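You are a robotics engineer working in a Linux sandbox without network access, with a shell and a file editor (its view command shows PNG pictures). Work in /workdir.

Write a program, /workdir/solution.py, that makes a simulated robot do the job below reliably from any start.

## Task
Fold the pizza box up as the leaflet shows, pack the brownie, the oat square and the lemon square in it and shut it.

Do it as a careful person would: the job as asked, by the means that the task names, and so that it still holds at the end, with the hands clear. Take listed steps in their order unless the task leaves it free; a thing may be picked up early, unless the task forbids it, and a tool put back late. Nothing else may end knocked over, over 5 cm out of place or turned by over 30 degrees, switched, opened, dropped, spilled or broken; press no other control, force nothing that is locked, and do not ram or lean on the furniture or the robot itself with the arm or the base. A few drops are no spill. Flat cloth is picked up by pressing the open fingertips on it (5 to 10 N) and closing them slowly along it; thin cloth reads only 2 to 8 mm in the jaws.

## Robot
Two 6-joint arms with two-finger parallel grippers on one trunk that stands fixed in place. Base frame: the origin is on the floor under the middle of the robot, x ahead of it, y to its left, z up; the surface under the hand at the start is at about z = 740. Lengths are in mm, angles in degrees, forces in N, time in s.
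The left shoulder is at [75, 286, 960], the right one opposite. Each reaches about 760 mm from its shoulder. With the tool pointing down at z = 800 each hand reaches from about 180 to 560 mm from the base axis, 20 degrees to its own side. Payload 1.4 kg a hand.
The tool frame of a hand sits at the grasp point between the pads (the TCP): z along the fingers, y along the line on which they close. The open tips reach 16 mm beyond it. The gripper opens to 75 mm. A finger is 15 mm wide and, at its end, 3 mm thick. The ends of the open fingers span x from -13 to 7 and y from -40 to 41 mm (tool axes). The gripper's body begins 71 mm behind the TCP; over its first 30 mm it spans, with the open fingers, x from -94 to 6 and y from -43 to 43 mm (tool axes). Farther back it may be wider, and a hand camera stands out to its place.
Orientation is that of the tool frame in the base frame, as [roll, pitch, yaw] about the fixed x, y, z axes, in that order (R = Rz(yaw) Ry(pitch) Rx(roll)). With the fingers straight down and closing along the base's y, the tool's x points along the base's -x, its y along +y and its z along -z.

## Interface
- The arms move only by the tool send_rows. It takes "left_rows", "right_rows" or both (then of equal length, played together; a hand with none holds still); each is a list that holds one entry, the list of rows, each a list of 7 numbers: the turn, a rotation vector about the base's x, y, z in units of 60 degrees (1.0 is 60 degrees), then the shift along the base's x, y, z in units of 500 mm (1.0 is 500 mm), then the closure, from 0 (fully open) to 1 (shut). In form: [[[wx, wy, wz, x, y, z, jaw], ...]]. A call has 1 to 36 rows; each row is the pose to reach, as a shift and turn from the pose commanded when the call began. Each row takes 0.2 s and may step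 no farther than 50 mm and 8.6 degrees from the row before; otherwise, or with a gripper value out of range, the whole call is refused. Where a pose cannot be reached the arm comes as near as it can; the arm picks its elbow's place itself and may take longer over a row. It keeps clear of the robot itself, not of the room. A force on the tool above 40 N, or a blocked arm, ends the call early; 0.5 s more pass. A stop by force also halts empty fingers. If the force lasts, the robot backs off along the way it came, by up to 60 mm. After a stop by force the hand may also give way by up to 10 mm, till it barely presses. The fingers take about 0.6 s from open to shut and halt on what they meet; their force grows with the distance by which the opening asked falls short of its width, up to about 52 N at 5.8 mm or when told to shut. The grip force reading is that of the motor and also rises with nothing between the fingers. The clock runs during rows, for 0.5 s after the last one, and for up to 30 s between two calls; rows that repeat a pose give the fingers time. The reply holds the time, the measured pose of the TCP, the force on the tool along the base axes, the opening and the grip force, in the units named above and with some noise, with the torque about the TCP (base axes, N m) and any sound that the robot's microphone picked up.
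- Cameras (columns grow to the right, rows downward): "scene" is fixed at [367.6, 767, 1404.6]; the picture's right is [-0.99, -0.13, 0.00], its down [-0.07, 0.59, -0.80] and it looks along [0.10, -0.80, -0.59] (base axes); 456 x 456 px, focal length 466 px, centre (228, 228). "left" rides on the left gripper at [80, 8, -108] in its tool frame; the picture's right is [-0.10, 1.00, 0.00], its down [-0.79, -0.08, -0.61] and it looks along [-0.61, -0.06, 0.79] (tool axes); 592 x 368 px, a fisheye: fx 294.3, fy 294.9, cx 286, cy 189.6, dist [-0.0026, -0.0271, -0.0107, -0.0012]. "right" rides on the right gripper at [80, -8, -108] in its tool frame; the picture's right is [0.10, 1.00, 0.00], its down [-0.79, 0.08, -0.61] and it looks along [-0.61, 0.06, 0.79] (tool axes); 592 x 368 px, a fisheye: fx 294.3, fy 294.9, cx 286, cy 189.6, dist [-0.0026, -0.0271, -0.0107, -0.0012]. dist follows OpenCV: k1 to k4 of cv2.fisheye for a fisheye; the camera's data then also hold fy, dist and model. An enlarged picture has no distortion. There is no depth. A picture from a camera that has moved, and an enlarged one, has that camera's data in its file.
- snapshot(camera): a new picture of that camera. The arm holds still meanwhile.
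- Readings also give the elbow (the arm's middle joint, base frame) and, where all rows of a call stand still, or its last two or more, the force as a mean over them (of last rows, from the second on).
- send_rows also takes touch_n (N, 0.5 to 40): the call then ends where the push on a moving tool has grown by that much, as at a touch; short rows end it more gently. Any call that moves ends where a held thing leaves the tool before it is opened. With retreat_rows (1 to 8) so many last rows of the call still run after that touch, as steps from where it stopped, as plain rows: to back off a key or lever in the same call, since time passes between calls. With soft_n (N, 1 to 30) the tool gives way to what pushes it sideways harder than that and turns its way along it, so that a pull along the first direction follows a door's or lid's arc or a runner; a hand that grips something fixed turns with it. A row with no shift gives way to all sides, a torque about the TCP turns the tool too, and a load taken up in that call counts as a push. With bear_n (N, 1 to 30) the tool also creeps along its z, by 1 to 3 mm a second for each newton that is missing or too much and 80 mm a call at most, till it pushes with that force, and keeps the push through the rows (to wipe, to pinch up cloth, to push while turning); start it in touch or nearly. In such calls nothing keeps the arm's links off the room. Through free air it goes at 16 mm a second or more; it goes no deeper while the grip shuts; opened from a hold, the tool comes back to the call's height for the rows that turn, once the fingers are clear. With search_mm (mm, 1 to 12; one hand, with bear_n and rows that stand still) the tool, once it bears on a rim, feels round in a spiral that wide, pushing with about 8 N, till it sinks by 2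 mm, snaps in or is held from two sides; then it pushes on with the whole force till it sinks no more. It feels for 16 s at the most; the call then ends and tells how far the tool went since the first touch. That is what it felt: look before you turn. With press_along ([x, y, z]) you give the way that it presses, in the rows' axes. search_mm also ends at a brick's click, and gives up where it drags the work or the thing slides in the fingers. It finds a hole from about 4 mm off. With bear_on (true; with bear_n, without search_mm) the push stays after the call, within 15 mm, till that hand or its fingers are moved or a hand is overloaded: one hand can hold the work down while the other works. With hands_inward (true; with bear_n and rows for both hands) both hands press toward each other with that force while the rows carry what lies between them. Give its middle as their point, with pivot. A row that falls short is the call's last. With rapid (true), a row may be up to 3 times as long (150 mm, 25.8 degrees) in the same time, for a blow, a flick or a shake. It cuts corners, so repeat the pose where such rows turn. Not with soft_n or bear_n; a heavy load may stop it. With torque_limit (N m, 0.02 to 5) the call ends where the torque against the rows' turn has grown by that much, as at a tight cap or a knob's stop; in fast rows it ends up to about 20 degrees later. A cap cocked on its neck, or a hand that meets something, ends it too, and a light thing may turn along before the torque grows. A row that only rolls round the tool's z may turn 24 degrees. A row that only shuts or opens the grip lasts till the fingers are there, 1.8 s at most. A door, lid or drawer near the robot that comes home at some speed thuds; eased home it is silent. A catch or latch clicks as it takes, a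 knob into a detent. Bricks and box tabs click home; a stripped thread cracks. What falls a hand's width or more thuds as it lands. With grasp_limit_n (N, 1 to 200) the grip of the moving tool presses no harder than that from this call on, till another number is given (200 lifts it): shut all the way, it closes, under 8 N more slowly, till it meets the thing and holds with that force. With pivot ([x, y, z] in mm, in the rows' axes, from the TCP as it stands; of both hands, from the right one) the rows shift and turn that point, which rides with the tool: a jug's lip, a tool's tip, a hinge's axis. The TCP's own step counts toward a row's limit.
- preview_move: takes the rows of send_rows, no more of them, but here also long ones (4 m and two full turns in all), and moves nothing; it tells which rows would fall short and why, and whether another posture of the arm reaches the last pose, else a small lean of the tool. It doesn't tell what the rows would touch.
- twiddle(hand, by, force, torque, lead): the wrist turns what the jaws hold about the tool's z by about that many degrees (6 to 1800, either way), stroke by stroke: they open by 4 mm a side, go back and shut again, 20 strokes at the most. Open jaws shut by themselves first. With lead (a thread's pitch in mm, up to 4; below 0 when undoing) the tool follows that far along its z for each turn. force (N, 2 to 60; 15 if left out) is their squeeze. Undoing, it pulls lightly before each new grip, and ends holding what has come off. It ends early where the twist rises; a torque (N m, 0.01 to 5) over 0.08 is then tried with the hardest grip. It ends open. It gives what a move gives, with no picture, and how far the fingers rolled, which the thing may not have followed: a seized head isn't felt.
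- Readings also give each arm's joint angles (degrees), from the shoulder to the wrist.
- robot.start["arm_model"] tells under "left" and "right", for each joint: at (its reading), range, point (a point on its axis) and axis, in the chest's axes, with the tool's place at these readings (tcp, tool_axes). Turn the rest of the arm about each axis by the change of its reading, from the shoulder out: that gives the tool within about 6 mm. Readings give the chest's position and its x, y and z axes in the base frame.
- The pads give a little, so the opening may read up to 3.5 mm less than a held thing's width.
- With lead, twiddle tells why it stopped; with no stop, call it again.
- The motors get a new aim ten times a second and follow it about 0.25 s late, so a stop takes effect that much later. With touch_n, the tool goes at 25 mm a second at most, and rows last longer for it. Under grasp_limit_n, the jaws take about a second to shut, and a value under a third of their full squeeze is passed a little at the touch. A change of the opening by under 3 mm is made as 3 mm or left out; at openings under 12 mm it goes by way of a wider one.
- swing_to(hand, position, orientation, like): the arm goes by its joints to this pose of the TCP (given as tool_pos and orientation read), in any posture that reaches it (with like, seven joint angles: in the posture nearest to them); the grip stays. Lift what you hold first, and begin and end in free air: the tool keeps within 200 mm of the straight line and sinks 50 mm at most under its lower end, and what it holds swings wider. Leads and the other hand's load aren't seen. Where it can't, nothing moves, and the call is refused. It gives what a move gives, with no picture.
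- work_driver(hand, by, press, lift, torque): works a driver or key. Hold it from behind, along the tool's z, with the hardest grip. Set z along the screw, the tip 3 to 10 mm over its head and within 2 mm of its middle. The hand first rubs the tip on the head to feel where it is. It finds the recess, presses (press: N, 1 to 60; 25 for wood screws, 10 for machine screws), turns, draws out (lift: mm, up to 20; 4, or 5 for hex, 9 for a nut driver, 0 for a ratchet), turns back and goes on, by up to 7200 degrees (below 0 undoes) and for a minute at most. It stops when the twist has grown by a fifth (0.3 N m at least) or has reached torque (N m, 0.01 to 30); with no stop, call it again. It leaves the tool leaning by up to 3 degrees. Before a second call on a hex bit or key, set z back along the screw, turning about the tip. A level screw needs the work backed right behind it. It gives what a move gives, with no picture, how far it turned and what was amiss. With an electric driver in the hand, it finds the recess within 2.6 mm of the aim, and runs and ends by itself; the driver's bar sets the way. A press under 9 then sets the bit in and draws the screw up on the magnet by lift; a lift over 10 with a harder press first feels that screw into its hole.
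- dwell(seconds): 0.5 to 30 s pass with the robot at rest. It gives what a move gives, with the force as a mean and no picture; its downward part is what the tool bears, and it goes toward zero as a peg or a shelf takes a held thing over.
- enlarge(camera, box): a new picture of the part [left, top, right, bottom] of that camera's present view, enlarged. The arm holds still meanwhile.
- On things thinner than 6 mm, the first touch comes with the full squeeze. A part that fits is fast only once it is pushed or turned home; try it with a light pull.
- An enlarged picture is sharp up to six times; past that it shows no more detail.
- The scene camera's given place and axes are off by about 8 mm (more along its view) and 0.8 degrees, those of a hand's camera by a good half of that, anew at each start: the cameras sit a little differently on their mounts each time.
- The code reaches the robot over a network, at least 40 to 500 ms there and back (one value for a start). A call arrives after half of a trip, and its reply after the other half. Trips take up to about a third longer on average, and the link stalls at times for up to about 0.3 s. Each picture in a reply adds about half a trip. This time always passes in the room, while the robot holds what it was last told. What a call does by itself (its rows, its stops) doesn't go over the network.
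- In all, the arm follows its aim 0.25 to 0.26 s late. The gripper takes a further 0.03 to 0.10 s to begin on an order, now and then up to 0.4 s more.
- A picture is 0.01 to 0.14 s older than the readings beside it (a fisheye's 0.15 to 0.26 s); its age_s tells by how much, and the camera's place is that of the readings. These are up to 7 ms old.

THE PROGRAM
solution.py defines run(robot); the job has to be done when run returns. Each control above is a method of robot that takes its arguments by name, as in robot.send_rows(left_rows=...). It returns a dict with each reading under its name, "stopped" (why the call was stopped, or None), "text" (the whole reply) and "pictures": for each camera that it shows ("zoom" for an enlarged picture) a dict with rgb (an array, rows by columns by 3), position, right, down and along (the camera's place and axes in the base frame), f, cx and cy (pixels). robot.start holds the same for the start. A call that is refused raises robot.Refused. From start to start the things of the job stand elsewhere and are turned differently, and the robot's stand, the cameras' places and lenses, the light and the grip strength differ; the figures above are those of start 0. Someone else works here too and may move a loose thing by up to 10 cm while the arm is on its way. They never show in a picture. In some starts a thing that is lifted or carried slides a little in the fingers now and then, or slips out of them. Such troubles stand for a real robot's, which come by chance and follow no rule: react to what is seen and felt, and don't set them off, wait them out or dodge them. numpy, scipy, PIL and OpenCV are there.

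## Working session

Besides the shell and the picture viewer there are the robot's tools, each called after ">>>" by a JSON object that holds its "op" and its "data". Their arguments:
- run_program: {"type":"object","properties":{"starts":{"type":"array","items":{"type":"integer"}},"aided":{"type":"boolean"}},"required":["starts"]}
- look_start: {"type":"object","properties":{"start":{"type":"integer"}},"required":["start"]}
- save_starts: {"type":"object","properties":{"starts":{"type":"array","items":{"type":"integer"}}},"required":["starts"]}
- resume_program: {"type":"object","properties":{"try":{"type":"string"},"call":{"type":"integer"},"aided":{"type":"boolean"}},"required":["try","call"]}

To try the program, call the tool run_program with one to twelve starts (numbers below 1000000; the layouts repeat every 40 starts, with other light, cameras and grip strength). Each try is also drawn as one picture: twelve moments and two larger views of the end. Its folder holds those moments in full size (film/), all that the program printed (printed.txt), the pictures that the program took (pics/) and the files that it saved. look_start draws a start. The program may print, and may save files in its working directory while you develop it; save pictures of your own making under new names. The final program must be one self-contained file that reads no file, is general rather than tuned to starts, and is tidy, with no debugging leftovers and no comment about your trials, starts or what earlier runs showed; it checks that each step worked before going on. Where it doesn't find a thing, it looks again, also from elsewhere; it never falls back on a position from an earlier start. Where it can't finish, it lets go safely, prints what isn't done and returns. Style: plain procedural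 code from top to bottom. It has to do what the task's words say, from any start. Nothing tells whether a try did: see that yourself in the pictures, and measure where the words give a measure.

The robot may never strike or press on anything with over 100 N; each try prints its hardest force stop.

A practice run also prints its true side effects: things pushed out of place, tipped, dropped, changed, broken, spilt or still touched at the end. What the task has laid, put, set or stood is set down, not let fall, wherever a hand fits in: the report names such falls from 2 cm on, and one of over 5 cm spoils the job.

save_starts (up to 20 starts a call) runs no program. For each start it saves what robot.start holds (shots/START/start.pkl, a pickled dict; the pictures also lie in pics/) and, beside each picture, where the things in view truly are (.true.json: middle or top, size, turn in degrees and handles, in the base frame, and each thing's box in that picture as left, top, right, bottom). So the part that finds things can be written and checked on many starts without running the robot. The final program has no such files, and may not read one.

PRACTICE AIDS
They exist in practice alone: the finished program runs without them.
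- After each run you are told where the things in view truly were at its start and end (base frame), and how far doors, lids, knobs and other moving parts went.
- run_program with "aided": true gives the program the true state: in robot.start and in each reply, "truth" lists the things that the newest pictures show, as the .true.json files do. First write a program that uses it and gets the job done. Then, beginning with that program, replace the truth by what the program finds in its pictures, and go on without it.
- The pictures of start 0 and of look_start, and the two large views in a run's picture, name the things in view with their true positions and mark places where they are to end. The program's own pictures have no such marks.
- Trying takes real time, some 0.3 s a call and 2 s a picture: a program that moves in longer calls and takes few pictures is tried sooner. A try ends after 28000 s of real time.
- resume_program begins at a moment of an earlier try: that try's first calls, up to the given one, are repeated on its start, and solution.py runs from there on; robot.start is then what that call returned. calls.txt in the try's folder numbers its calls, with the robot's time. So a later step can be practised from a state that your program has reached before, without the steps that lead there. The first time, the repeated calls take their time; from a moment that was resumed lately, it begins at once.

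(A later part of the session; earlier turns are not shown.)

```bash
cd /workdir; cat src/c_see.py src/d_look.py
```

```text
# ---------------------------------------------------------------- seeing the box

def borders(outline):
    """Outward normals and offsets of the sides of a convex outline."""
    P = np.array(outline, float)
    sides = np.roll(P, -1, 0) - P
    normals = sides[:, ::-1] * [1, -1] / norm(sides)[:, None]
    normals *= np.sign(((P - P.mean(0)) * normals).sum(1))[:, None]
    return normals, (normals * P).sum(1)


BORDERS = {name: borders(panel[3]) for name, panel in PANELS.items()}


def outside(name, P):
    return (P[..., :2] @ BORDERS[name][0].T - BORDERS[name][1]).max(-1)


def rim(name):
    """Points round a panel: x, y, the way out and the kind of edge (0 crease, 1 cut, 2 slot)."""
    P, rows = np.array(PANELS[name][3], float), []
    for a, b, out in zip(P, np.roll(P, -1, 0), BORDERS[name][0]):
        for p in np.linspace(a, b, int(norm(b - a) / 5) + 2)[1:-1]:
            if not (p[1] < -178 and 21 < abs(p[0]) < 62):
                rows.append([*p, *out, min(outside(other, p + out) for other in PANELS) > 0])
    if name == 'floor':
        rows += [[s * x, y, 0, out, 2] for s in SIDE for x in range(27, 57, 5) for y, out in ((-72.1, -1), (-76.6, 1))]
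    return np.array(rows, float)


RIMS = {name: rim(name) for name in PANELS}


def descendants(names):
    found = list(names)
    for name, panel in PANELS.items():
        if panel[0] in found and name not in found:
            found.append(name)
    return found


def view_of(hand, picture):
    """A hand camera's picture, balanced on the green of the table, with the state of the arms."""
    rgb = cv2.GaussianBlur(picture['rgb'].astype('f4'), (0, 0), 0.8) + 6
    L = np.log(cv2.GaussianBlur(rgb, (0, 0), 0.9))
    red, blue = L[..., 0] - L[..., 1], L[..., 2] - L[..., 1]
    green = (red + blue < -0.2) & (abs(red - blue + 0.05) < 0.55) & (L[..., 1] > 3.4)
    balance = np.median([red[green], blue[green], L[..., 1][green]], 1) if green.sum() > 3000 else [-0.15, -0.1, 4.66]
    red, blue, q = red - balance[0], blue - balance[1], read_joints(hand)
    p, R = forward(hand, q, AS_READ)
    U, _, V = np.linalg.svd(np.array([picture['right'], picture['down'], picture['along']]).T)
    return dict(hand=hand, lens={k: picture[k] for k in ('f', 'fy', 'cx', 'cy', 'dist')},
                mount=((picture['position'] - p) @ R, R.T @ U @ V), q=q, lag=S[hand]['sent'] - q, tau=weight_torques(hand, q),
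                arms=np.array([balls(h, true_joints(h), opening(h)) for h in (hand, OTHER[hand])]),
                warmth=(rgb[..., 0] * np.exp(-balance[0]) - 0.85 * rgb[..., 1]) * np.exp(-balance[2]),
                shade=np.log(rgb[..., 0]), tint=np.stack([red, blue, L[..., 1] - balance[2]], -1),
                table=((red + blue < 0.09) & (abs(red - blue) < 0.4) & (red < 0.17) & (L[..., 1] > 3.2)).astype('f4'),
                card=((red > 0.22) & (blue < -0.04)).astype('f4'))


def camera(view, errors=None):
    """Where the camera truly was, and its axes."""
    hand, (c, C) = view['hand'], view['mount']
    errors = S['errors'][hand] if errors is None else errors
    p, R = forward(hand, view['q'] + misreading(hand, view['q'], view['lag'], errors, view['tau']), errors)
    return p + R @ (c + errors[4, :3]), R @ rot(np.radians(errors[4, 3:])) @ C


def project(lens, eye, P):
    d = (P - eye[0]) @ eye[1]
    r = np.hypot(d[..., 0], d[..., 1]) + 1e-9
    t = np.minimum(np.arctan2(r, d[..., 2]), 1.3)
    scale = t * np.polyval([*lens['dist'][::-1], 1], t * t) / r
    return d[..., :2] * scale[..., None] * [lens['f'], lens['fy']] + [lens['cx'] - 0.5, lens['cy'] - 0.5]


def sample(image, U):
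    return map_coordinates(image, [U[..., 1], U[..., 0]], order=1, mode='nearest')


def in_picture(U):
    return (abs(U[..., 1] - 184) < 179) & (np.hypot(U[..., 0] - 286, U[..., 1] - 190) < 280)


def behind_chest(eye, P):
    at = np.clip((857 - P[..., 2]) / np.maximum(eye[..., 2] - P[..., 2], 1), 0, 1)
    return np.minimum(P[..., 0], P[..., 0] + at * (eye[..., 0] - P[..., 0])) < 163


def behind_arms(arms, eye, P):
    """Which points the robot hides from the eye."""
    C, radii = arms.reshape(-1, 3) - eye, np.tile(RADII, len(arms)) + 4
    C, radii = C[norm(C) > 62], radii[norm(C) > 62]
    far = norm(P - eye)[:, None]
    along = (P - eye) / far @ C.T
    hit = ((C * C).sum(1) - along ** 2 < radii ** 2) & (along > 0) & (along < far + radii)
    return hit.any(1) | behind_chest(eye, P)


def card_ahead(frames, eye, P, margin):
    """How far before each point its line of sight first meets a panel (very negative: it meets none)."""
    first = np.full(len(P), -1e4)
    for name, (R, t) in frames.items():
        a, d = (eye - t) @ R, (P - eye) @ R
        s = (1.5 - a[2]) / (d[:, 2] + 1e-9)
        hit = (s > 0) & (outside(name, a + s[:, None] * d) < margin)
        first = np.where(hit, np.maximum(first, (1 - s) * norm(d)), first)
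    return first


def edges(view, eye, place, angles, names):
    """The edges of some panels that the camera can see, and where they should be in its picture."""
    frames, spot, parts = panel_frames(angles), (eye[0] - place[0]) @ place[1], []
    for name in names:
        (R, t), E = frames[name], RIMS[name]
        local = (spot - t) @ R
        face, out = np.sign(local[2] - 1.5), np.c_[E[:, 2:4], np.zeros(len(E))]
        blunt = (E[:, 4] == 1) & (((local[:2] - E[:, :2]) * E[:, 2:4]).sum(1) > 0) & (R[2, 2] < 0.8)
        flat = np.c_[E[:, :2], np.where(blunt, 1.5, 1.5 + 1.5 * face)]
        across = np.cross(np.cross(UP, out), flat - local)
        across *= (np.sign((across * (out - 0.15 * face * UP)).sum(1)) / (norm(across) + 1e-9))[:, None]
        parts.append((np.full(len(E), list(PANELS).index(name)), flat, E[:, 4], flat @ R.T + t, across @ R.T))
    panel, flat, kind, P, across = (np.concatenate(column) for column in zip(*parts))
    world = P @ place[1].T + place[0]
    U = project(view['lens'], eye, world)
    normal = project(view['lens'], eye, world + across @ place[1].T) - U
    skyline = (card_ahead(frames, spot, P + 5 * across, 0) < -9e3) | (kind == 2)
    seen = (in_picture(U) & ~behind_arms(view['arms'], eye[0], world) & (skyline | (kind > 0))
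            & (card_ahead(frames, spot, P - 0.5 * across, 2) < np.where(kind == 2, 5, 16)))
    found = dict(panel=panel, flat=flat, kind=kind, U=U, normal=normal / (norm(normal)[:, None] + 1e-9), skyline=skyline)
    return {key: value[seen] for key, value in found.items()}


def profiles(image, E, steps):
    return sample(image, E['U'][:, None] + E['normal'][:, None] * steps[:, None])


def snap(view, E, reach):
    """Keep the edge points where the card ends within so many pixels, and move them there."""
    steps = np.arange(-reach - 1.25, reach + 1.3, 0.25)
    v = profiles(view['warmth'], E, steps)
    drop = (v[:, :-10] - v[:, 10:]) / (v[:, :-10] + v[:, 10:] + 0.5)
    k = ((v[:, :-10] - v[:, 10:]) * (drop > 0.06) * (1 - 0.3 * abs(steps[5:-5]) / reach)).argmax(1)
    good = E['skyline'] & (k > 0) & (k < drop.shape[1] - 1)
    moved = dict(E, U=E['U'] + E['normal'] * steps[5:-5][k][:, None])
    return {key: value[good] for key, value in moved.items()}


def misfit(view, eye, place, frames, E):
    R, t = (np.array(column)[E['panel']] for column in zip(*frames.values()))
    U = project(view['lens'], eye, (times(R, E['flat']) + t) @ place[1].T + place[0])
    return ((U - E['U']) * E['normal']).sum(1)


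def fit(view, place, angles, names, hinges=(), slack=1, reaches=(14, 7, 4, 2.5, 2.5), shift=30):
    """Bring the box, and some of its hinges, onto its skyline in a picture. Also gives the edge points that agree."""
    eye, x = camera(view), np.zeros(6 + len(hinges))
    spread = np.r_[shift, shift, slack, 0.15 * slack, 0.15 * slack, shift / 4, [5] * len(hinges)]

    def state(x):
        return ((place[0] + x[:3], rot(np.radians(x[3:6])) @ place[1]),
                dict(angles, **{name: angles[name] + change for name, change in zip(hinges, x[6:])}))

    def residuals(x):
        moved, bent = state(x)
        d = misfit(view, eye, moved, panel_frames(bent), E) / scale
        return np.r_[d / np.sqrt(1 + d * d / 2) * np.where(E['kind'] > 0, 0.5, 0.25), x / spread]

    for reach in reaches:
        expected = edges(view, eye, *state(x), names)
        E, scale = snap(view, expected, reach), reach / 3.5
        x = least_squares(residuals, x, x_scale=spread, max_nfev=8).x
    place, angles = state(x)
    close = abs(misfit(view, eye, place, panel_frames(angles), E)) < 1.3
    return place, angles, {key: value[close] for key, value in E.items()}, close.sum() / (expected['skyline'].sum() + 20)


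def search(views, place, angles, names, far, turned):
    """The pose near `place` at which the box best covers the card in the pictures and leaves the table free."""
    frames = panel_frames(angles)
    inner = card_points(angles, [name for name in PANELS if name not in names])[::11]
    ring = np.mgrid[-170:171:16, -230:370:16, 0:1].reshape(3, -1).T.astype(float)
    gap = cKDTree(card_points(angles)[:, :2]).query(ring[:, :2])[0]
    ring, parts = ring[(gap > 8) & (gap < 40)], []
    for view in views:
        eye = camera(view)
        free = ring[card_ahead(frames, (eye[0] - place[0]) @ place[1], ring, 5) < -9e3]
        vote = view['card'] - view['table']
        parts += [(view['lens'], eye, inner, vote), (view['lens'], eye, free, -vote)]
    best = spot_of(place)
    for step, spin, steps, spins in ((18, 6, int(far / 18), int(turned / 6)), (6, 2, 2, 2)):
        tries = best + np.mgrid[-steps:steps + 1, -steps:steps + 1, -spins:spins + 1].reshape(3, -1).T * [step, step, spin]
        R, score = inverse(turn(UP, tries[:, 2])), 0
        for lens, eye, P, vote in parts:
            U = project(lens, eye, P @ R + np.c_[tries[:, :2], np.full(len(tries), TABLE)][:, None])
            column, row = np.clip(U[..., 0], 0, 591).astype(int), np.clip(U[..., 1], 0, 367).astype(int)
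            score = score + (vote[row, column] * in_picture(U)).sum(1)
        best = tries[score.argmax()]
    return placed(*best)


def evidence(view, angles, names):
    """How well the picture bears out some panels at these angles."""
    eye, steps = camera(view), np.arange(-3, 3.1, 1)
    E = edges(view, eye, S['place'], angles, names)
    warmth, shade = profiles(view['warmth'], E, steps), profiles(view['shade'], E, steps)
    inner, outer = warmth[:, :2].mean(1), warmth[:, -2:].mean(1)
    ends = np.clip((inner - outer) / (inner + 0.1) / 0.45, 0, 1)
    line = np.clip(np.maximum(shade[:, 0], shade[:, -1]) - shade[:, 2:5].mean(1), 0, 0.3) / 0.3
    P = from_box(card_points(angles, [name for name in PANELS if name not in names])[::3])
    U = project(view['lens'], eye, P)
    return (np.where(E['skyline'], ends, line) - 0.4).sum() - 0.5 * sample(view['table'], U[in_picture(U)]).sum()


def locate(view, choices=()):
    """Find the box in a picture. Each choice is a list of ways in which some hinges may now stand."""
    doubtful = descendants([name for options in choices for name in options[0]])
    known = [name for name in PANELS if name not in doubtful]
    place, _, _, quality = fit(view, S['place'], S['angles'], known)
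    if quality < 0.7:
        again = fit(view, search([view], S['place'], S['angles'], known, 130, 36), S['angles'], known)
        place = again[0] if again[3] > quality else place
    before, angles, S['place'] = S['place'], dict(S['angles']), place
    for options in choices:
        names = descendants(options[0])
        angles.update(max(options, key=lambda option: evidence(view, dict(angles, **option), names)))
    if angles['inner wall'] == LATCHED['inner wall']:
        angles.update(LATCHED)
    hinges = [name for name, panel in PANELS.items() if angles[name] != LATCHED.get(name)
              and (angles[name] > 5 or angles.get(panel[0], 0) > 60)]
    place, angles, _, quality = fit(view, place, angles, PANELS, hinges, 1, (4, 2.5, 2.5))
    S['place'] = before
    return placed(*spot_of(place)), angles, quality


def calibrate(views):
    """Fit the arms' errors and the blank's pose to the edge points found in pictures of the flat blank."""
    frames, start = panel_frames({}), spot_of(S['place'])
    free = ERROR_SPREAD > 0

    def state(x):
        errors = {hand: ERRORS.copy() for hand in HANDS}
        for hand, part in zip(HANDS, np.split(x[3:], 2)):
            errors[hand][free] += part * ERROR_SPREAD[free]
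        return placed(*(start + 20 * x[:3])), errors

    def residuals(x):
        place, errors = state(x)
        d = [misfit(view, camera(view, errors[view['hand']]), place, frames, view['edges']) for view in views]
        astray = [(forward(hand, Q_USUAL + misreading(hand, Q_USUAL, errors=errors[hand]), errors[hand])[0]
                   - forward(hand, Q_USUAL, AS_READ)[0]) / 4 for hand in HANDS]
        return np.concatenate([x] + astray + [v * np.sqrt(16 / len(v) / (1 + np.mean(v * v) / 9) ** 0.5) for v in d])

    return state(least_squares(residuals, np.zeros(3 + 2 * free.sum()), max_nfev=12).x)


# ---------------------------------------------------------------- looking round

LEANS = np.array([turn(UP, a) @ turn(Y_AXIS, lean) @ turn(UP, spin - a) @ DOWN for lean in (0, 15, 28, 40, 50)
                  for a in (range(0, 360, 30) if lean else [0]) for spin in range(0, 360, 30)])
GAZE = np.array([-0.37, 0, 0.929])  # in the tool frame: the middle of what the camera sees past the fingers
GRID = np.dstack([*(np.mgrid[:MAP_SHAPE[0], :MAP_SHAPE[1]] * CELL + MAP_CORNER[:, None, None]), np.full(MAP_SHAPE, TABLE)])


def snapshot(hand):
    return view_of(hand, S['robot'].snapshot(camera=hand)['pictures'][hand])


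def viewpoints(hand, target, distance, points):
    """Safe poses that aim the camera at a target: joint angles, slant of the gaze and which points it sees."""
    lens, (c, C) = S['cameras'][hand]
    eye = target - distance * LEANS @ GAZE
    Q, margin = backward(hand, eye - LEANS @ c, LEANS)
    R, eye, Q = LEANS[margin > 5], eye[margin > 5], Q[margin > 5]
    B = balls(hand, Q, 75)
    safe = np.min([room(B), off_card(B), off_body(hand, aimed_balls(hand, Q, 75)), apart(B, arm_now(OTHER[hand])) - 12], 0) > 18
    R, eye, Q = R[safe], eye[safe, None], Q[safe]
    U = project(lens, (eye, R @ C), points)
    across, row = abs(U[..., 0] - 286), U[..., 1]
    free = (row < 145) | ((across < 55) & (row < 265)) | (across > row - 60)
    return Q, np.degrees(np.arccos(-(R @ GAZE)[:, 2])), in_picture(U) & free & ~behind_chest(eye, points)


def go_and_see(hand, q):
    p, R = forward(hand, q)
    travel(hand, pose(p + R @ TIP, R, 75), wait=2)
    return snapshot(hand)


def rim_points(names):
    frames = panel_frames(S['angles'])
    return from_box(np.vstack([np.c_[RIMS[name][::2, :2], 0 * RIMS[name][::2, 0]] @ frames[name][0].T + frames[name][1]
                               for name in names]))


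def look(choices=(), names=('floor',), slant=0, only=None):
    """Find the box anew, with these panels in view; from other places too, if the first picture is not clear."""
    names, tried = descendants([name for options in choices for name in options[0]]) or names, []
    hand = only or min(HANDS, key=lambda hand: norm(fingertips(hand) - S['place'][0]))
    for n in range(6):
        if not only:
            hand = OTHER[hand] if n in (2, 4) else hand
            attempt(park, OTHER[hand])
        wanted = rim_points(names)
        points, target = np.vstack([wanted, rim_points(PANELS)]), (wanted.min(0) + wanted.max(0)) / 2
        Q, slants, seen = (np.concatenate(part) for part in zip(
            *[viewpoints(hand, target, distance + 25 * n, points) for distance in (250, 310)]))
        if not len(Q):
            continue
        score = (seen[:, :len(wanted)].mean(1) + 0.6 * seen[:, len(wanted):].mean(1) - 0.008 * abs(slants - slant)
                 - 0.12 * abs(Q - S[hand]['aim']).max(1) - sum(norm(Q - q) < 0.6 for q in tried))
        tried.append(Q[score.argmax()])
        try:
            place, angles, quality = locate(go_and_see(hand, tried[-1]), choices)
        except Setback:
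            recover()
            continue
        if quality > 0.5:
            moved = norm(place[0] - S['place'][0]) > 45
            S['place'], S['angles'] = place, angles
            if not moved:
                return
    raise Unfinished('the box cannot be seen')


def approach(hand, waypoint):
    """Go to a waypoint over the box, and check from there that the box still lies where it did."""
    travel(hand, on_box([waypoint])[0], wait=1)
    view = snapshot(hand)
    place, _, agreeing, quality = fit(view, S['place'], S['angles'], PANELS, reaches=(6, 3, 2.5), shift=2)
    if quality < 0.25 and len(agreeing['U']) / max(quality, 1e-3) > 70:
        raise Setback('the box has moved')
    if quality > 0.5:
        S['place'] = placed(*spot_of(place))


def distances(taken):
    return cv2.distanceTransform((~taken).astype('u1'), cv2.DIST_L2, 5) * CELL


def under_box(margin):
    return cKDTree(from_box(card_points(S['angles']))[:, :2]).query(
        GRID[..., :2], distance_upper_bound=margin)[0] < margin


def map_table(views):
    """Map the table's front edge and what stands on it: low to the right of the box, higher to the left and behind."""
    seen, green, P = np.zeros(MAP_SHAPE), np.zeros(MAP_SHAPE), GRID.reshape(-1, 3)
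    for view in views:
        eye = camera(view)
        U = project(view['lens'], eye, P)
        visible = in_picture(U) & (norm(P - eye[0]) < 750)
        visible[visible] = ~behind_arms(view['arms'], eye[0], P[visible])
        seen += visible.reshape(MAP_SHAPE)
        green += (visible & (sample(view['table'], U) > 0.7)).reshape(MAP_SHAPE)
    green = cv2.morphologyEx((green > 0.3 * seen).astype('u1'), cv2.MORPH_OPEN, np.ones((4, 4))) > 0
    x, y = GRID[..., 0], GRID[..., 1] - S['place'][0][1]
    columns = green.any(0) & (abs(y[0]) < 420)
    S['edge'] = np.percentile(x[green.argmax(0), 0][columns], 30) - CELL / 2
    taken = ~green & ~under_box(11) & (x > S['edge'] + 25)
    taken = cv2.morphologyEx(taken.astype('u1'), cv2.MORPH_OPEN, np.ones((4, 4))) > 0
    S['things'] = [(distances(taken), 772), (distances(taken & (y > 0)), 845),
                   (distances(taken & (y > 60) & (x > S['edge'] + 390)), 940), (distances(taken & (x > S['edge'] + 520)), 1000)]


def survey_poses(hand, dice):
    """Poses, as unlike each other as can be, from which the camera sees much of the flat blank."""
    points, options = rim_points(PANELS), []
    for _ in range(8):
        target = from_box([dice.uniform(-60, 60) - 25 * SIGN[hand], dice.uniform(-70, 230), 0])
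        Q, slants, seen = viewpoints(hand, target, dice.uniform(230, 330), points)
        options.append(Q[(seen.mean(1) > 0.5) & (slants < 48)])
    options, chosen, route = np.vstack(options), [S[hand]['aim']], [S[hand]['aim']]
    for _ in range(10):
        chosen.append(options[norm((options[:, None] - chosen) * [2, 2, 2, 1, 1.3, 0.8]).min(1).argmax()])
    chosen = chosen[1:]
    while chosen:
        route.append(chosen.pop(int(abs(np.array(chosen) - route[-1]).max(1).argmin())))
    return route[1:]


def match_blank(view, far, slack):
    place = search([view], S['place'], S['angles'], PANELS, far, 0.4 * far) if far else S['place']
    _, _, view['edges'], view['quality'] = fit(view, place, S['angles'], PANELS, slack=slack, reaches=(20, 12, 7, 4, 2.5))


def survey():
    """Find the flat blank, calibrate both arms on pictures of it and map the table."""
    views = [view_of(hand, S['robot'].start['pictures'][hand]) for hand in HANDS]
    S['cameras'] = {view['hand']: (view['lens'], view['mount']) for view in views}
    dice = np.random.default_rng(0)
    for _ in range(3):
        S['place'] = search(views[-4:], S['place'], S['angles'], PANELS, 200, 60)
        unknown = ~under_box(45)
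        S['things'] = [(distances(unknown & (GRID[..., 1] < S['place'][0][1])), 790),
                       (distances(unknown & (GRID[..., 1] > S['place'][0][1])), 850),
                       (distances(unknown & (GRID[..., 0] > np.where(GRID[..., 1] > S['place'][0][1], 520, 660))), 1000)]
        views = []
        for hand in HANDS:
            attempt(park, OTHER[hand])
            for q in survey_poses(hand, dice):
                attempt(lambda: views.append(go_and_see(hand, q)))
        attempt(lambda: views.append(go_and_see('right', backward('right', np.array([370, -200, 985]), DOWN)[0])))
        for far, slack in ((54, 20), (0, 5)):
            for view in views:
                match_blank(view, far, slack)
            good = [view for view in views if view['quality'] > 0.55]
            S['place'], S['errors'] = calibrate(good)
        sound = [view['hand'] for view in good if np.std(misfit(
            view, camera(view), S['place'], panel_frames({}), view['edges'])) < 2.5]
        if min(sound.count(hand) for hand in HANDS) >= 8:
            for hand in HANDS:
                S[hand]['aim'] = true_joints(hand)
            map_table(views)
            return
        S['errors'] = {hand: ERRORS for hand in HANDS}
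    raise Unfinished('the flat box cannot be found')
```

```bash
cd /workdir; cat src/z_dev.py; cat tmp/main.py; cat dev/mk.sh; cat dev/sum.py; cat dev/env.py
```

```text
# ---- dev only
import pickle,time,traceback
np.set_printoptions(precision=1,suppress=True,linewidth=170)
LOG=[];OUT=[];TRUTH={};RESUME=None;FIX=True;SEEN={};VIEWS=[];FIRST=0;LAST=99;NOW=[0];MARK=[]
def say(*a):
    OUT.append(' '.join(str(x) for x in a));open('out.txt','a').write(OUT[-1]+'\n')
def print(*a): say(len(LOG),'PRINT',*a)
def note(r):
    TRUTH.update({t['name'].replace('pizza box ',''):t for t in r.get('truth',[])})
class Spy:
    def __init__(s,r): s.r=r;s.start=r.start;s.Refused=r.Refused
    def __getattr__(s,n):
        def f(**k):
            if LOG and LOG[-1][2] is None: LOG[-1][2]=state()
            r=getattr(s.r,n)(**k);q=dict(r)
            if r.get('pictures'): q['pictures']={c:dict(p,rgb=cv2.imencode('.png',p['rgb'])[1]) for c,p in r['pictures'].items()}
            LOG.append([n,q,None]);note(r)
            lines=[l for l in r['text'].split('\n') if l and not l.startswith(('left_','right_','chest','time','left joints','right joints','stops so'))]
            if n in('send_rows','swing_to') and lines: say('!!',len(LOG),' '.join(lines)[:170])
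            return r
        return f
def state(): return dict({k:(type(v)(v) if isinstance(v,(dict,list)) else v) for k,v in S.items() if k not in('robot','things','reply')},step=NOW[0])
def true_angles(): return {n:t['now'] for n,t in TRUTH.items() if 'now' in t}
def ab(n): return ''.join(w[0] for w in n.split())
def tr():
    b=TRUTH.get('pizza box')
    if not b: return ''
    return f"{b['centre'][0]:.0f},{b['centre'][1]:.0f},{b['yaw']:.0f}"+(f" t{b['tilt']:.0f} " if b.get('tilt') else ' ')+' '.join(ab(n)+f"{a:.0f}" for n,a in sorted(true_angles().items()) if (abs(a-SEEN.get(n,0))>1.5) and not SEEN.update({n:a}))
fm=lambda v:','.join(f'{x:.0f}' for x in v)
def rep(tag,*hs):
    t=''
    for h in hs:
        p,R=forward(h,true_joints(h));g,GR=forward(h,S[h]['aim']);off=S[h]['off'];BR=S['place'][1]
        t+=f" {h[0]} {fm(to_box(g+GR@off))} e{fm((p+R@off-g-GR@off)@BR)} F{fm(pushing(h)@BR)} w{opening(h):.1f}"
    say(len(LOG),str(tag)+t,'|',tr())
def true_spot():
    b=TRUTH['pizza box'];return np.array([*b['centre'][:2],b['yaw']])+S.get('gauge',0)
def wrap(name):
    def deco(f):
        old=globals()[name];globals()[name]=lambda *a,**k:f(old,*a,**k)
    return deco
@wrap('follow')
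def _(old,*a,**k):
    if LOG: LOG[-1][2]=state()
    old(*a,**k)
@wrap('move_hands')
def _(old,ways,*a,**k):
    old(ways,*a,**k);rep('  .',*ways)
@wrap('snapshot')
def _(old,hand):
    v=old(hand);v['call']=len(LOG);return v
@wrap('locate')
def _(old,view,choices=()):
    VIEWS.append(dict(kind='locate',call=view['call'],state=state(),choices=choices,truth=dict(TRUTH)))
    place,angles,q=old(view,choices)
    if not TRUTH: say(len(LOG),'look',view['hand'][0],f'q{q:.2f}',fm(spot_of(place)),' '.join(f'{ab(n)}{angles[n]:.0f}' for o in choices for n in o[0]));return place,angles,q
    d=spot_of(place)-true_spot();T=true_angles();asked=[n for o in choices for n in o[0]]
    bad=norm(d[:2])>7 or abs(d[2])>3 or q<=.5 or any(abs(angles[n]-T.get(n,0))>(5 if n not in('wall top','inner wall') else 12) for n in asked)
    say(len(LOG),'look'+' BAD'*int(bad),view['hand'][0],f'q{q:.2f} d{fm(d)}',' '.join(f'{ab(n)}{angles[n]:.0f}/{T.get(n,0):.0f}' for n in PANELS if n in asked or abs(angles[n]-T.get(n,0))>5),'|',tr())
    if FIX:
        if bad: place,q=placed(*true_spot()),1
        angles={n:T.get(n,0) if bad or abs(a-T.get(n,0))>6 else a for n,a in angles.items()}
        if T.get('inner wall',0)>80 and T.get('wall top',0)>78 and T['front wall']>86: angles.update(LATCHED)
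    return place,angles,q
@wrap('approach')
def _(old,hand,k):
    before=S['place'];st=None
    try: old(hand,k);verdict='ok'
    except Setback as e:
        if 'moved' not in str(e): raise
        verdict='moved'
    VIEWS.append(dict(kind='glance',call=len(LOG),state=dict(state(),place=before),truth=dict(TRUTH)))
    if not TRUTH: 
        say(len(LOG),'glance',hand[0],verdict,fm(spot_of(S['place'])-spot_of(before)))
    else:
        d=spot_of(S['place'])-true_spot();say(len(LOG),'glance',hand[0],verdict,'before',fm(spot_of(before)-true_spot()),'after',fm(d))
        if FIX:
            if norm(spot_of(before)-true_spot())<14 and norm(d)>7: S['place']=before
            verdict='moved' if norm(spot_of(before)-true_spot())>14 else 'ok'
    if verdict=='moved': raise Setback('the box has moved')
@wrap('map_table')
def _(old,views):
    old(views)
    if TRUTH: S['gauge']=spot_of(S['place'])-true_spot()
    say(len(LOG),'survey',[int(100*v['quality']) for v in views],'gauge',S.get('gauge'),'edge',S['edge'],TRUTH.get('carbon cartridge',{}).get('centre',[0])[0]-164,fm(spot_of(S['place'])))
    cv2.imwrite('map.png',np.dstack([np.clip(d*4,0,255) for d,_ in S['things'][:3]]).astype('u1')[::-1,::-1])
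@wrap('arrange')
def _(old,ideal,planner,*a):
    t=time.process_time();sc=[]
    def pl(*a):
        p=planner(*a);sc.append(p[0]);return p
    if LOG: MARK.append(len(LOG))
    say(len(LOG),'=>',planner.__name__,*[x for x in a if not hasattr(x,'shape')])
    p=old(ideal,pl,*a);say(len(LOG),'planned',p[0] if isinstance(p[0],str) else 'both',f'score {sc[-1]:.0f} n{len(sc)} cpu{time.process_time()-t:.0f} t{S["reply"]["time"]:.0f}',fm(spot_of(S['place'])));return p
@wrap('drag')
def _(old,target):
    say(len(LOG),'drag',fm(spot_of(S['place'])),'->',fm(target));old(target)
def true_cakes():
    C=[(np.array([*TRUTH[n]['centre'][:2],TRUTH[n]['foot_top_z'][1]])+[*S['gauge'][:2],0],TRUTH[n]['yaw']) for n in('brownie','oat square','lemon square')]
    return sorted([c for c in C if abs(to_box(c[0])[:2]).max()>80],key=lambda c:norm(c[0]-S['place'][0]))
if 'cakes_in' not in globals():
    def cakes_in(views): return true_cakes()
    def cake_at(view,p): return min(norm(c[0]-p) for c in true_cakes())<14
@wrap('views_on')
def _(old,*a):
    V=old(*a);VIEWS.append(dict(kind='cakes',calls=[v['call'] for v in V],state=state(),truth=dict(TRUTH)));return V
@wrap('cake_at')
def _(old,view,p):
    VIEWS.append(dict(kind='cake',call=view['call'],at=p,state=state(),truth=dict(TRUTH)));return old(view,p)
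def main():
    for n,(name,step) in enumerate(STEPS):
        if FIRST<=n<=LAST:
            NOW[0]=n;say(len(LOG),'=====',name,f'cpu{time.process_time():.0f}');step();dump()
    recover()
    for hand in HANDS: attempt(park,hand)
def dump():
    if LOG: LOG[-1][2]=state()
    pickle.dump(LOG,open('log.pkl','wb'));pickle.dump(VIEWS,open('views.pkl','wb'))
    pickle.dump({k:v for k,v in S.items() if k!='robot'},open('state.pkl','wb'))
def run(robot):
    global FIRST
    open('out.txt','w').close()
    S.update(robot=Spy(robot), reply=robot.start, errors={hand: ERRORS for hand in HANDS}, things=[],clicks=0,angles={name: 0 for name in PANELS}, place=placed(360, 130, -90))
    if RESUME:
        d=f'/workdir/runs/{RESUME[0]}/';L=pickle.load(open(d+'log.pkl','rb'))[:RESUME[1]];S.update(pickle.load(open(d+'state.pkl','rb')))
        for t,r,st in L:
            LOG.append([t,{k:v for k,v in r.items() if k!='pictures'},st]);note(r)
            if 'left_tool_pos' in r: S['reply']=r
        S.update(st);FIRST=FIRST or S.pop('step')
    else:
        note(robot.start)
        for hand in HANDS: take_over(hand,75)
    try: main()
    except Exception as e: say(traceback.format_exc()[-700:])
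    finally: say(len(LOG),'end',f't{S["reply"]["time"]:.0f} cpu{time.process_time():.0f}',tr());dump()
LAST=7
#!/bin/bash
cd /workdir; cat src/[a-y]_*.py src/z_dev.py tmp/main.py > solution.py
#!/usr/bin/env python3
# compact summary of runs: sum.py RUN [starts...]
import sys,glob,re
for d in sorted(glob.glob('/workdir/runs/%s_*'%sys.argv[1])):
    if sys.argv[2:] and d.split('start')[1] not in sys.argv[2:]: continue
    o=['['+d.split('start')[1]+']']
    for l in open(d+'/out.txt'):
        w=l.split()
        if len(w)<2 or w[1]=='.': continue
        if w[1]=='=====': o.append('\n |'+w[0])
        elif w[1]=='survey': o.append(l[l.index('gauge'):].strip())
        elif w[1]=='=>': o.append(w[2][5:]+':'+''.join(x[0] if x[0]!='-' else 'm' for x in w[3:]))
        elif w[1]=='planned': o[-1]+='' ;o.append(w[2][0]+('' if float(w[4])>10 else w[4]))
        elif w[1]=='drag': o.append(f'D({w[2]}>{w[4]})')
        elif w[1]=='look': o.append(w[0]+('BAD' if 'BAD' in l else '')+'{'+' '.join(l.split('|')[0].split()[(4 if 'BAD' in l else 3):]).replace('q0.','q')+'}')
        elif w[1]=='glance':
            if w[3]!='ok': o.append(w[0]+'MOVED')
        elif w[1]=='PRINT': o.append(w[0]+'!'+' '.join(w[2:14]))
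        elif w[0]=='!!': 
            if 'stopped' not in l: o.append(' '.join(w[1:9]))
        elif w[1]=='end': o.append(l.strip()[:120])
        elif 'Error' in l or 'Unfinished' in l: o.append(l.strip()[:150])
    print(' '.join(o))
import pickle,glob,sys,time,numpy as np
exec(''.join(open(f).read() for f in sorted(glob.glob('/workdir/src/[a-y]_*.py'))))
np.set_printoptions(precision=1,suppress=True,linewidth=170)
fm=lambda v:','.join(f'{x:.0f}' for x in v)
def ab(n): return ''.join(w[0] for w in n.split())
def rundir(n): return sorted(glob.glob('/workdir/runs/%s*'%n))[-1]
def loadrun(n): return pickle.load(open(rundir(n)+'/log.pkl','rb'))
def pic_view(LOG,n):
    """view of the snapshot that was call n"""
    r=LOG[n-1][1];h=list(r['pictures'])[0];p=dict(r['pictures'][h]);p['rgb']=cv2.imdecode(p['rgb'],1)
    S['reply']=[x[1] for x in LOG[:n] if 'left_tool_pos' in x[1]][-1];v=view_of(h,p);v['rgb']=p['rgb'];return v
def truth_of(r): return {t['name'].replace('pizza box ',''):t for t in r.get('truth',[])}
```

```bash
cd /workdir; awk -v a=432 -v b=540 '{n=($1=="!!")?$2:$1} n>=a&&n<=b' runs/059_start6/out.txt | cut -c1-210; ls runs/059_start6 runs/059_start6/film
```

```text
432 look l q0.74 d-1,1,-0 wt88/79 iw92/100 bw35/34 l9/9 | 364,169,-90 bw34
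432 ===== packing the cakes cpu126
444 look l q0.59 d-2,1,0 wt88/79 iw92/100 | 364,169,-90 
444 => plan_cake 45.0
444 planned left score 28 n1 cpu1 t1107 362,168,-90
447   . l 190,-4,16 e0,-2,0 F0,-0,-2 w74.9 | 364,169,-90 
448   . l 190,-4,16 e-0,-3,-0 F0,-0,-2 w39.8 | 364,169,-90 
449   . l 0,-26,62 e-2,-1,-3 F-1,-1,3 w39.8 | 364,169,-90 
450   . l 0,-26,6 e-0,-4,1 F1,0,-2 w40.0 | 364,169,-90 
451   . l 0,-26,75 e-1,1,-1 F-1,-1,5 w55.1 | 362,169,-89 
451 => plan_cake 36.0
451 planned right score 23 n1 cpu1 t1128 362,168,-90
455   . r 257,57,16 e-0,0,2 F-3,3,-7 w74.9 | 362,169,-89 
456   . r 257,57,16 e-1,2,2 F-2,2,-5 w39.8 | 362,169,-89 
457   . r -36,32,62 e1,-1,-3 F0,-0,-0 w39.8 | 362,169,-89 
458   . r -36,32,6 e3,-3,-0 F-1,0,-2 w39.8 | 362,169,-89 
459   . r -36,32,75 e-1,-1,-1 F2,-0,3 w54.9 | 364,170,-89 
459 => plan_cake 46.0
459 planned right score 28 n1 cpu1 t1150 362,168,-90
462   . r 324,117,16 e1,-2,1 F-1,2,-5 w74.6 | 364,170,-89 
463   . r 324,117,16 e-1,-1,1 F-1,1,-4 w43.4 | 364,170,-89 
464   . r 36,32,62 e5,-1,-1 F-1,-0,-0 w38.5 | 360,232,-86 bw32
465   . r 36,32,6 e3,-1,7 F-2,1,-5 w38.5 | 360,233,-86 
466   . r 36,32,75 e1,0,-2 F2,-1,4 w54.6 | 360,233,-86 
472 look r q0.64 d0,1,0 wt88/79 iw92/100 | 360,233,-86 
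475 look r q0.84 d0,1,0 wt88/79 iw92/100 | 360,233,-86 
475 ===== shutting the lid cpu132
475 => plan_wings
475 drag 361,232,-86 -> 315,135,-66
478 glance l ok before 0,1,0 after -1,-1,0
479   . l -77,0,29 e1,-3,-2 F0,-0,-4 w2.1 | 360,232,-86 
480   . l 21,-79,29 e-1,-2,-1 F1,0,-2 w2.1 | 313,138,-66 ls90
481   . l 21,-79,83 e1,-1,1 F-0,0,4 w30.2 | 313,138,-66 
483 look l q0.63 d-2,1,0 wt88/79 iw92/100 | 313,138,-66 
483 drag 311,137,-66 -> 315,135,-78
485 glance l ok before -2,1,0 after -1,1,0
486   . l -77,0,29 e-1,-1,1 F0,-0,-7 w2.1 | 312,140,-66 
487   . l -72,19,29 e-5,1,0 F1,-0,-2 w2.1 | 318,144,-77 
488   . l -72,19,83 e-3,2,-0 F0,0,3 w30.2 | 318,144,-77 
490 look l q0.61 d-1,1,-0 wt88/79 iw92/100 | 318,144,-77 
490 planned both score 11 n67 cpu21 t1233 317,143,-77
493 glance l ok before -1,1,-0 after -1,1,-0
495 glance r moved before -1,1,-0 after -1,1,-0
496   . l -105,194,96 e1,-1,-2 F1,1,-1 w0.0 r 105,194,96 e1,-2,1 F-1,1,-0 w0.0 | 318,144,-77 
497   . l -94,189,102 e0,-1,-2 F1,1,-1 w0.0 r 93,189,102 e2,-3,-5 F-1,1,-0 w0.0 | 318,144,-77 
498   . l -90,187,107 e6,-3,0 F2,0,0 w0.0 r 88,188,109 e-7,-8,-7 F-2,0,0 w0.0 | 317,146,-77 bw38 rlw56
499   . l -84,186,108 e9,-5,1 F1,-0,0 w0.0 r 84,189,113 e-13,-11,-6 F-1,-1,-0 w0.0 | 315,147,-76 bw44 rlw53
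500   . l -77,186,109 e7,-5,2 F3,1,-1 w0.0 r 78,192,115 e-12,-10,-1 F-2,-0,-0 w0.0 | 318,146,-75 bw46
501   . l -70,187,109 e2,-3,2 F10,2,-2 w0.0 r 73,192,113 e-8,-8,2 F-7,1,-0 w0.0 | 320,145,-75 
502   . l -69,186,108 e2,-2,2 F9,1,-2 w0.0 r 73,191,110 e-9,-5,7 F-7,1,-0 w0.0 | 321,144,-75 
503   . l -69,185,108 e2,-2,1 F9,1,-2 w0.0 r 74,189,106 e-10,-1,9 F-6,0,-1 w0.0 | 317,140,-73 t1 bw44
504   . l -68,167,121 e22,-11,10 F0,-1,0 w0.0 r 74,168,115 e-32,-21,3 F1,-1,0 w0.0 | 303,135,-73 bw56 l12
505   . l -67,152,126 e21,-12,11 F0,-1,0 w0.0 r 75,159,129 e-29,-19,3 F0,-1,-0 w0.0 | 303,135,-73 bw60
506   . l -67,134,131 e22,-14,11 F-1,-1,1 w0.0 r 75,141,136 e-26,-16,7 F-0,-1,-1 w0.0 | 302,135,-74 bw64 l14
507   . l -68,116,132 e21,-10,12 F-2,-1,2 w0.0 r 74,120,137 e-25,-13,9 F-1,-1,-1 w0.0 | 300,135,-74 bw69
508   . l -69,94,131 e18,-8,14 F-1,-1,1 w0.0 r 74,97,135 e-25,-15,10 F-0,-0,-1 w0.0 | 276,137,-77 
509   . l -68,71,126 e17,-6,15 F1,-0,-0 w0.0 r 75,76,130 e-22,-14,9 F-1,1,-1 w0.0 | 276,137,-77 bw74 l16
510   . l -68,50,118 e16,-5,16 F1,-0,-1 w0.0 r 75,56,123 e-23,-11,12 F-0,-0,-1 w0.0 | 276,137,-77 bw81 rbe89
511   . l -68,30,108 e15,-2,17 F1,-0,-1 w0.0 r 75,36,112 e-23,-7,15 F-1,0,-1 w0.0 | 275,136,-77 bw88 l18
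512   . l -68,11,94 e16,-5,14 F0,-1,-1 w0.0 r 76,17,97 e-23,-5,18 F-1,0,-1 w0.0 | 224,121,-75 bw74 l15
513   . l -68,-0,81 e17,-6,13 F-1,-0,-0 w0.0 r 76,2,80 e-22,-3,18 F-2,-0,-1 w0.0 | 209,118,-75 bw72
514   . l -69,-8,66 e15,-7,13 F1,-0,-1 w0.0 r 75,-10,62 e-22,-2,17 F-1,-0,-2 w0.0 | 180,112,-76 bw62 l13 rbe87
515   . l -69,-12,49 e16,-8,13 F-1,-0,-0 w0.0 r 75,-15,46 e-22,-2,18 F-2,-0,-2 w0.0 | 171,111,-77 bw57
516   . l -69,-11,50 e16,-6,13 F-2,-0,1 w0.0 r 75,-16,45 e-22,-1,17 F-1,-0,-2 w0.0 | 171,112,-77 
517   . l -99,-12,95 e1,1,1 F-3,0,2 w0.0 r 105,-17,90 e-1,-2,-0 F2,-0,2 w0.0 | 166,111,-80 bw39 l9
520 look BAD l q0.15 d240,-47,-29 wt88/79 iw92/100 bw90/39 l92/9 llw91/53 rlw91/53 | 167,110,-80 
522 look BAD l q0.74 d1,3,-1 wt88/79 iw92/100 bw35/39 l14/9 llw53/53 rlw56/53 | 167,110,-80 
522 => plan_wings
522 drag 168,108,-80 -> 315,135,-78
525 glance r ok before 0,0,0 after 1,1,0
526   . r 77,30,29 e2,-4,-1 F-0,-0,-4 w2.1 | 168,106,-80 
527   . r 75,183,29 e0,-6,-1 F0,1,-0 w2.1 | 313,136,-77 
528   . r 75,183,84 e1,-2,-1 F1,0,4 w30.2 | 313,135,-77 
530 look r q0.53 d0,2,-0 wt88/79 iw92/100 | 313,135,-77 
530 planned both score 22 n3 cpu4 t1318 314,135,-77
533 glance l moved before 0,2,-0 after 0,2,-0
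535 glance r ok before 0,2,-0 after 0,2,-0
536   . l -105,180,111 e-0,-3,-1 F2,1,-2 w0.0 r 105,180,110 e-3,-2,-1 F-0,0,-0 w0.0 | 313,135,-77 
537   . l -94,174,116 e1,-2,-1 F1,1,-1 w0.0 r 94,174,116 e-1,-2,-4 F-1,0,-0 w0.0 | 313,135,-77 
538   . l -89,172,120 e8,-4,1 F1,0,-0 w0.0 r 89,172,121 e-11,-6,-2 F-1,-0,0 w0.0 | 312,137,-77 bw47
539   . l -83,171,121 e8,-5,2 F2,1,-0 w0.0 r 85,172,124 e-10,-6,-1 F-1,0,0 w0.0 | 311,137,-77 bw50
540   . l -77,170,121 e4,-3,2 F5,1,-1 w0.0 r 78,172,124 e-6,-6,-3 F-4,0,0 w0.0 | 311,137,-78 
runs/059_start6:
calls.txt
film
film.png
log.pkl
map.png
out.txt
pics
printed.txt
solution.py
state.pkl
views.pkl

runs/059_start6/film:
00_0s.png
01_50s.png
02_108s.png
03_181s.png
04_301s.png
05_468s.png
06_662s.png
07_910s.png
08_1121s.png
09_1385s.png
10_1622s.png
11_1901s.png
```

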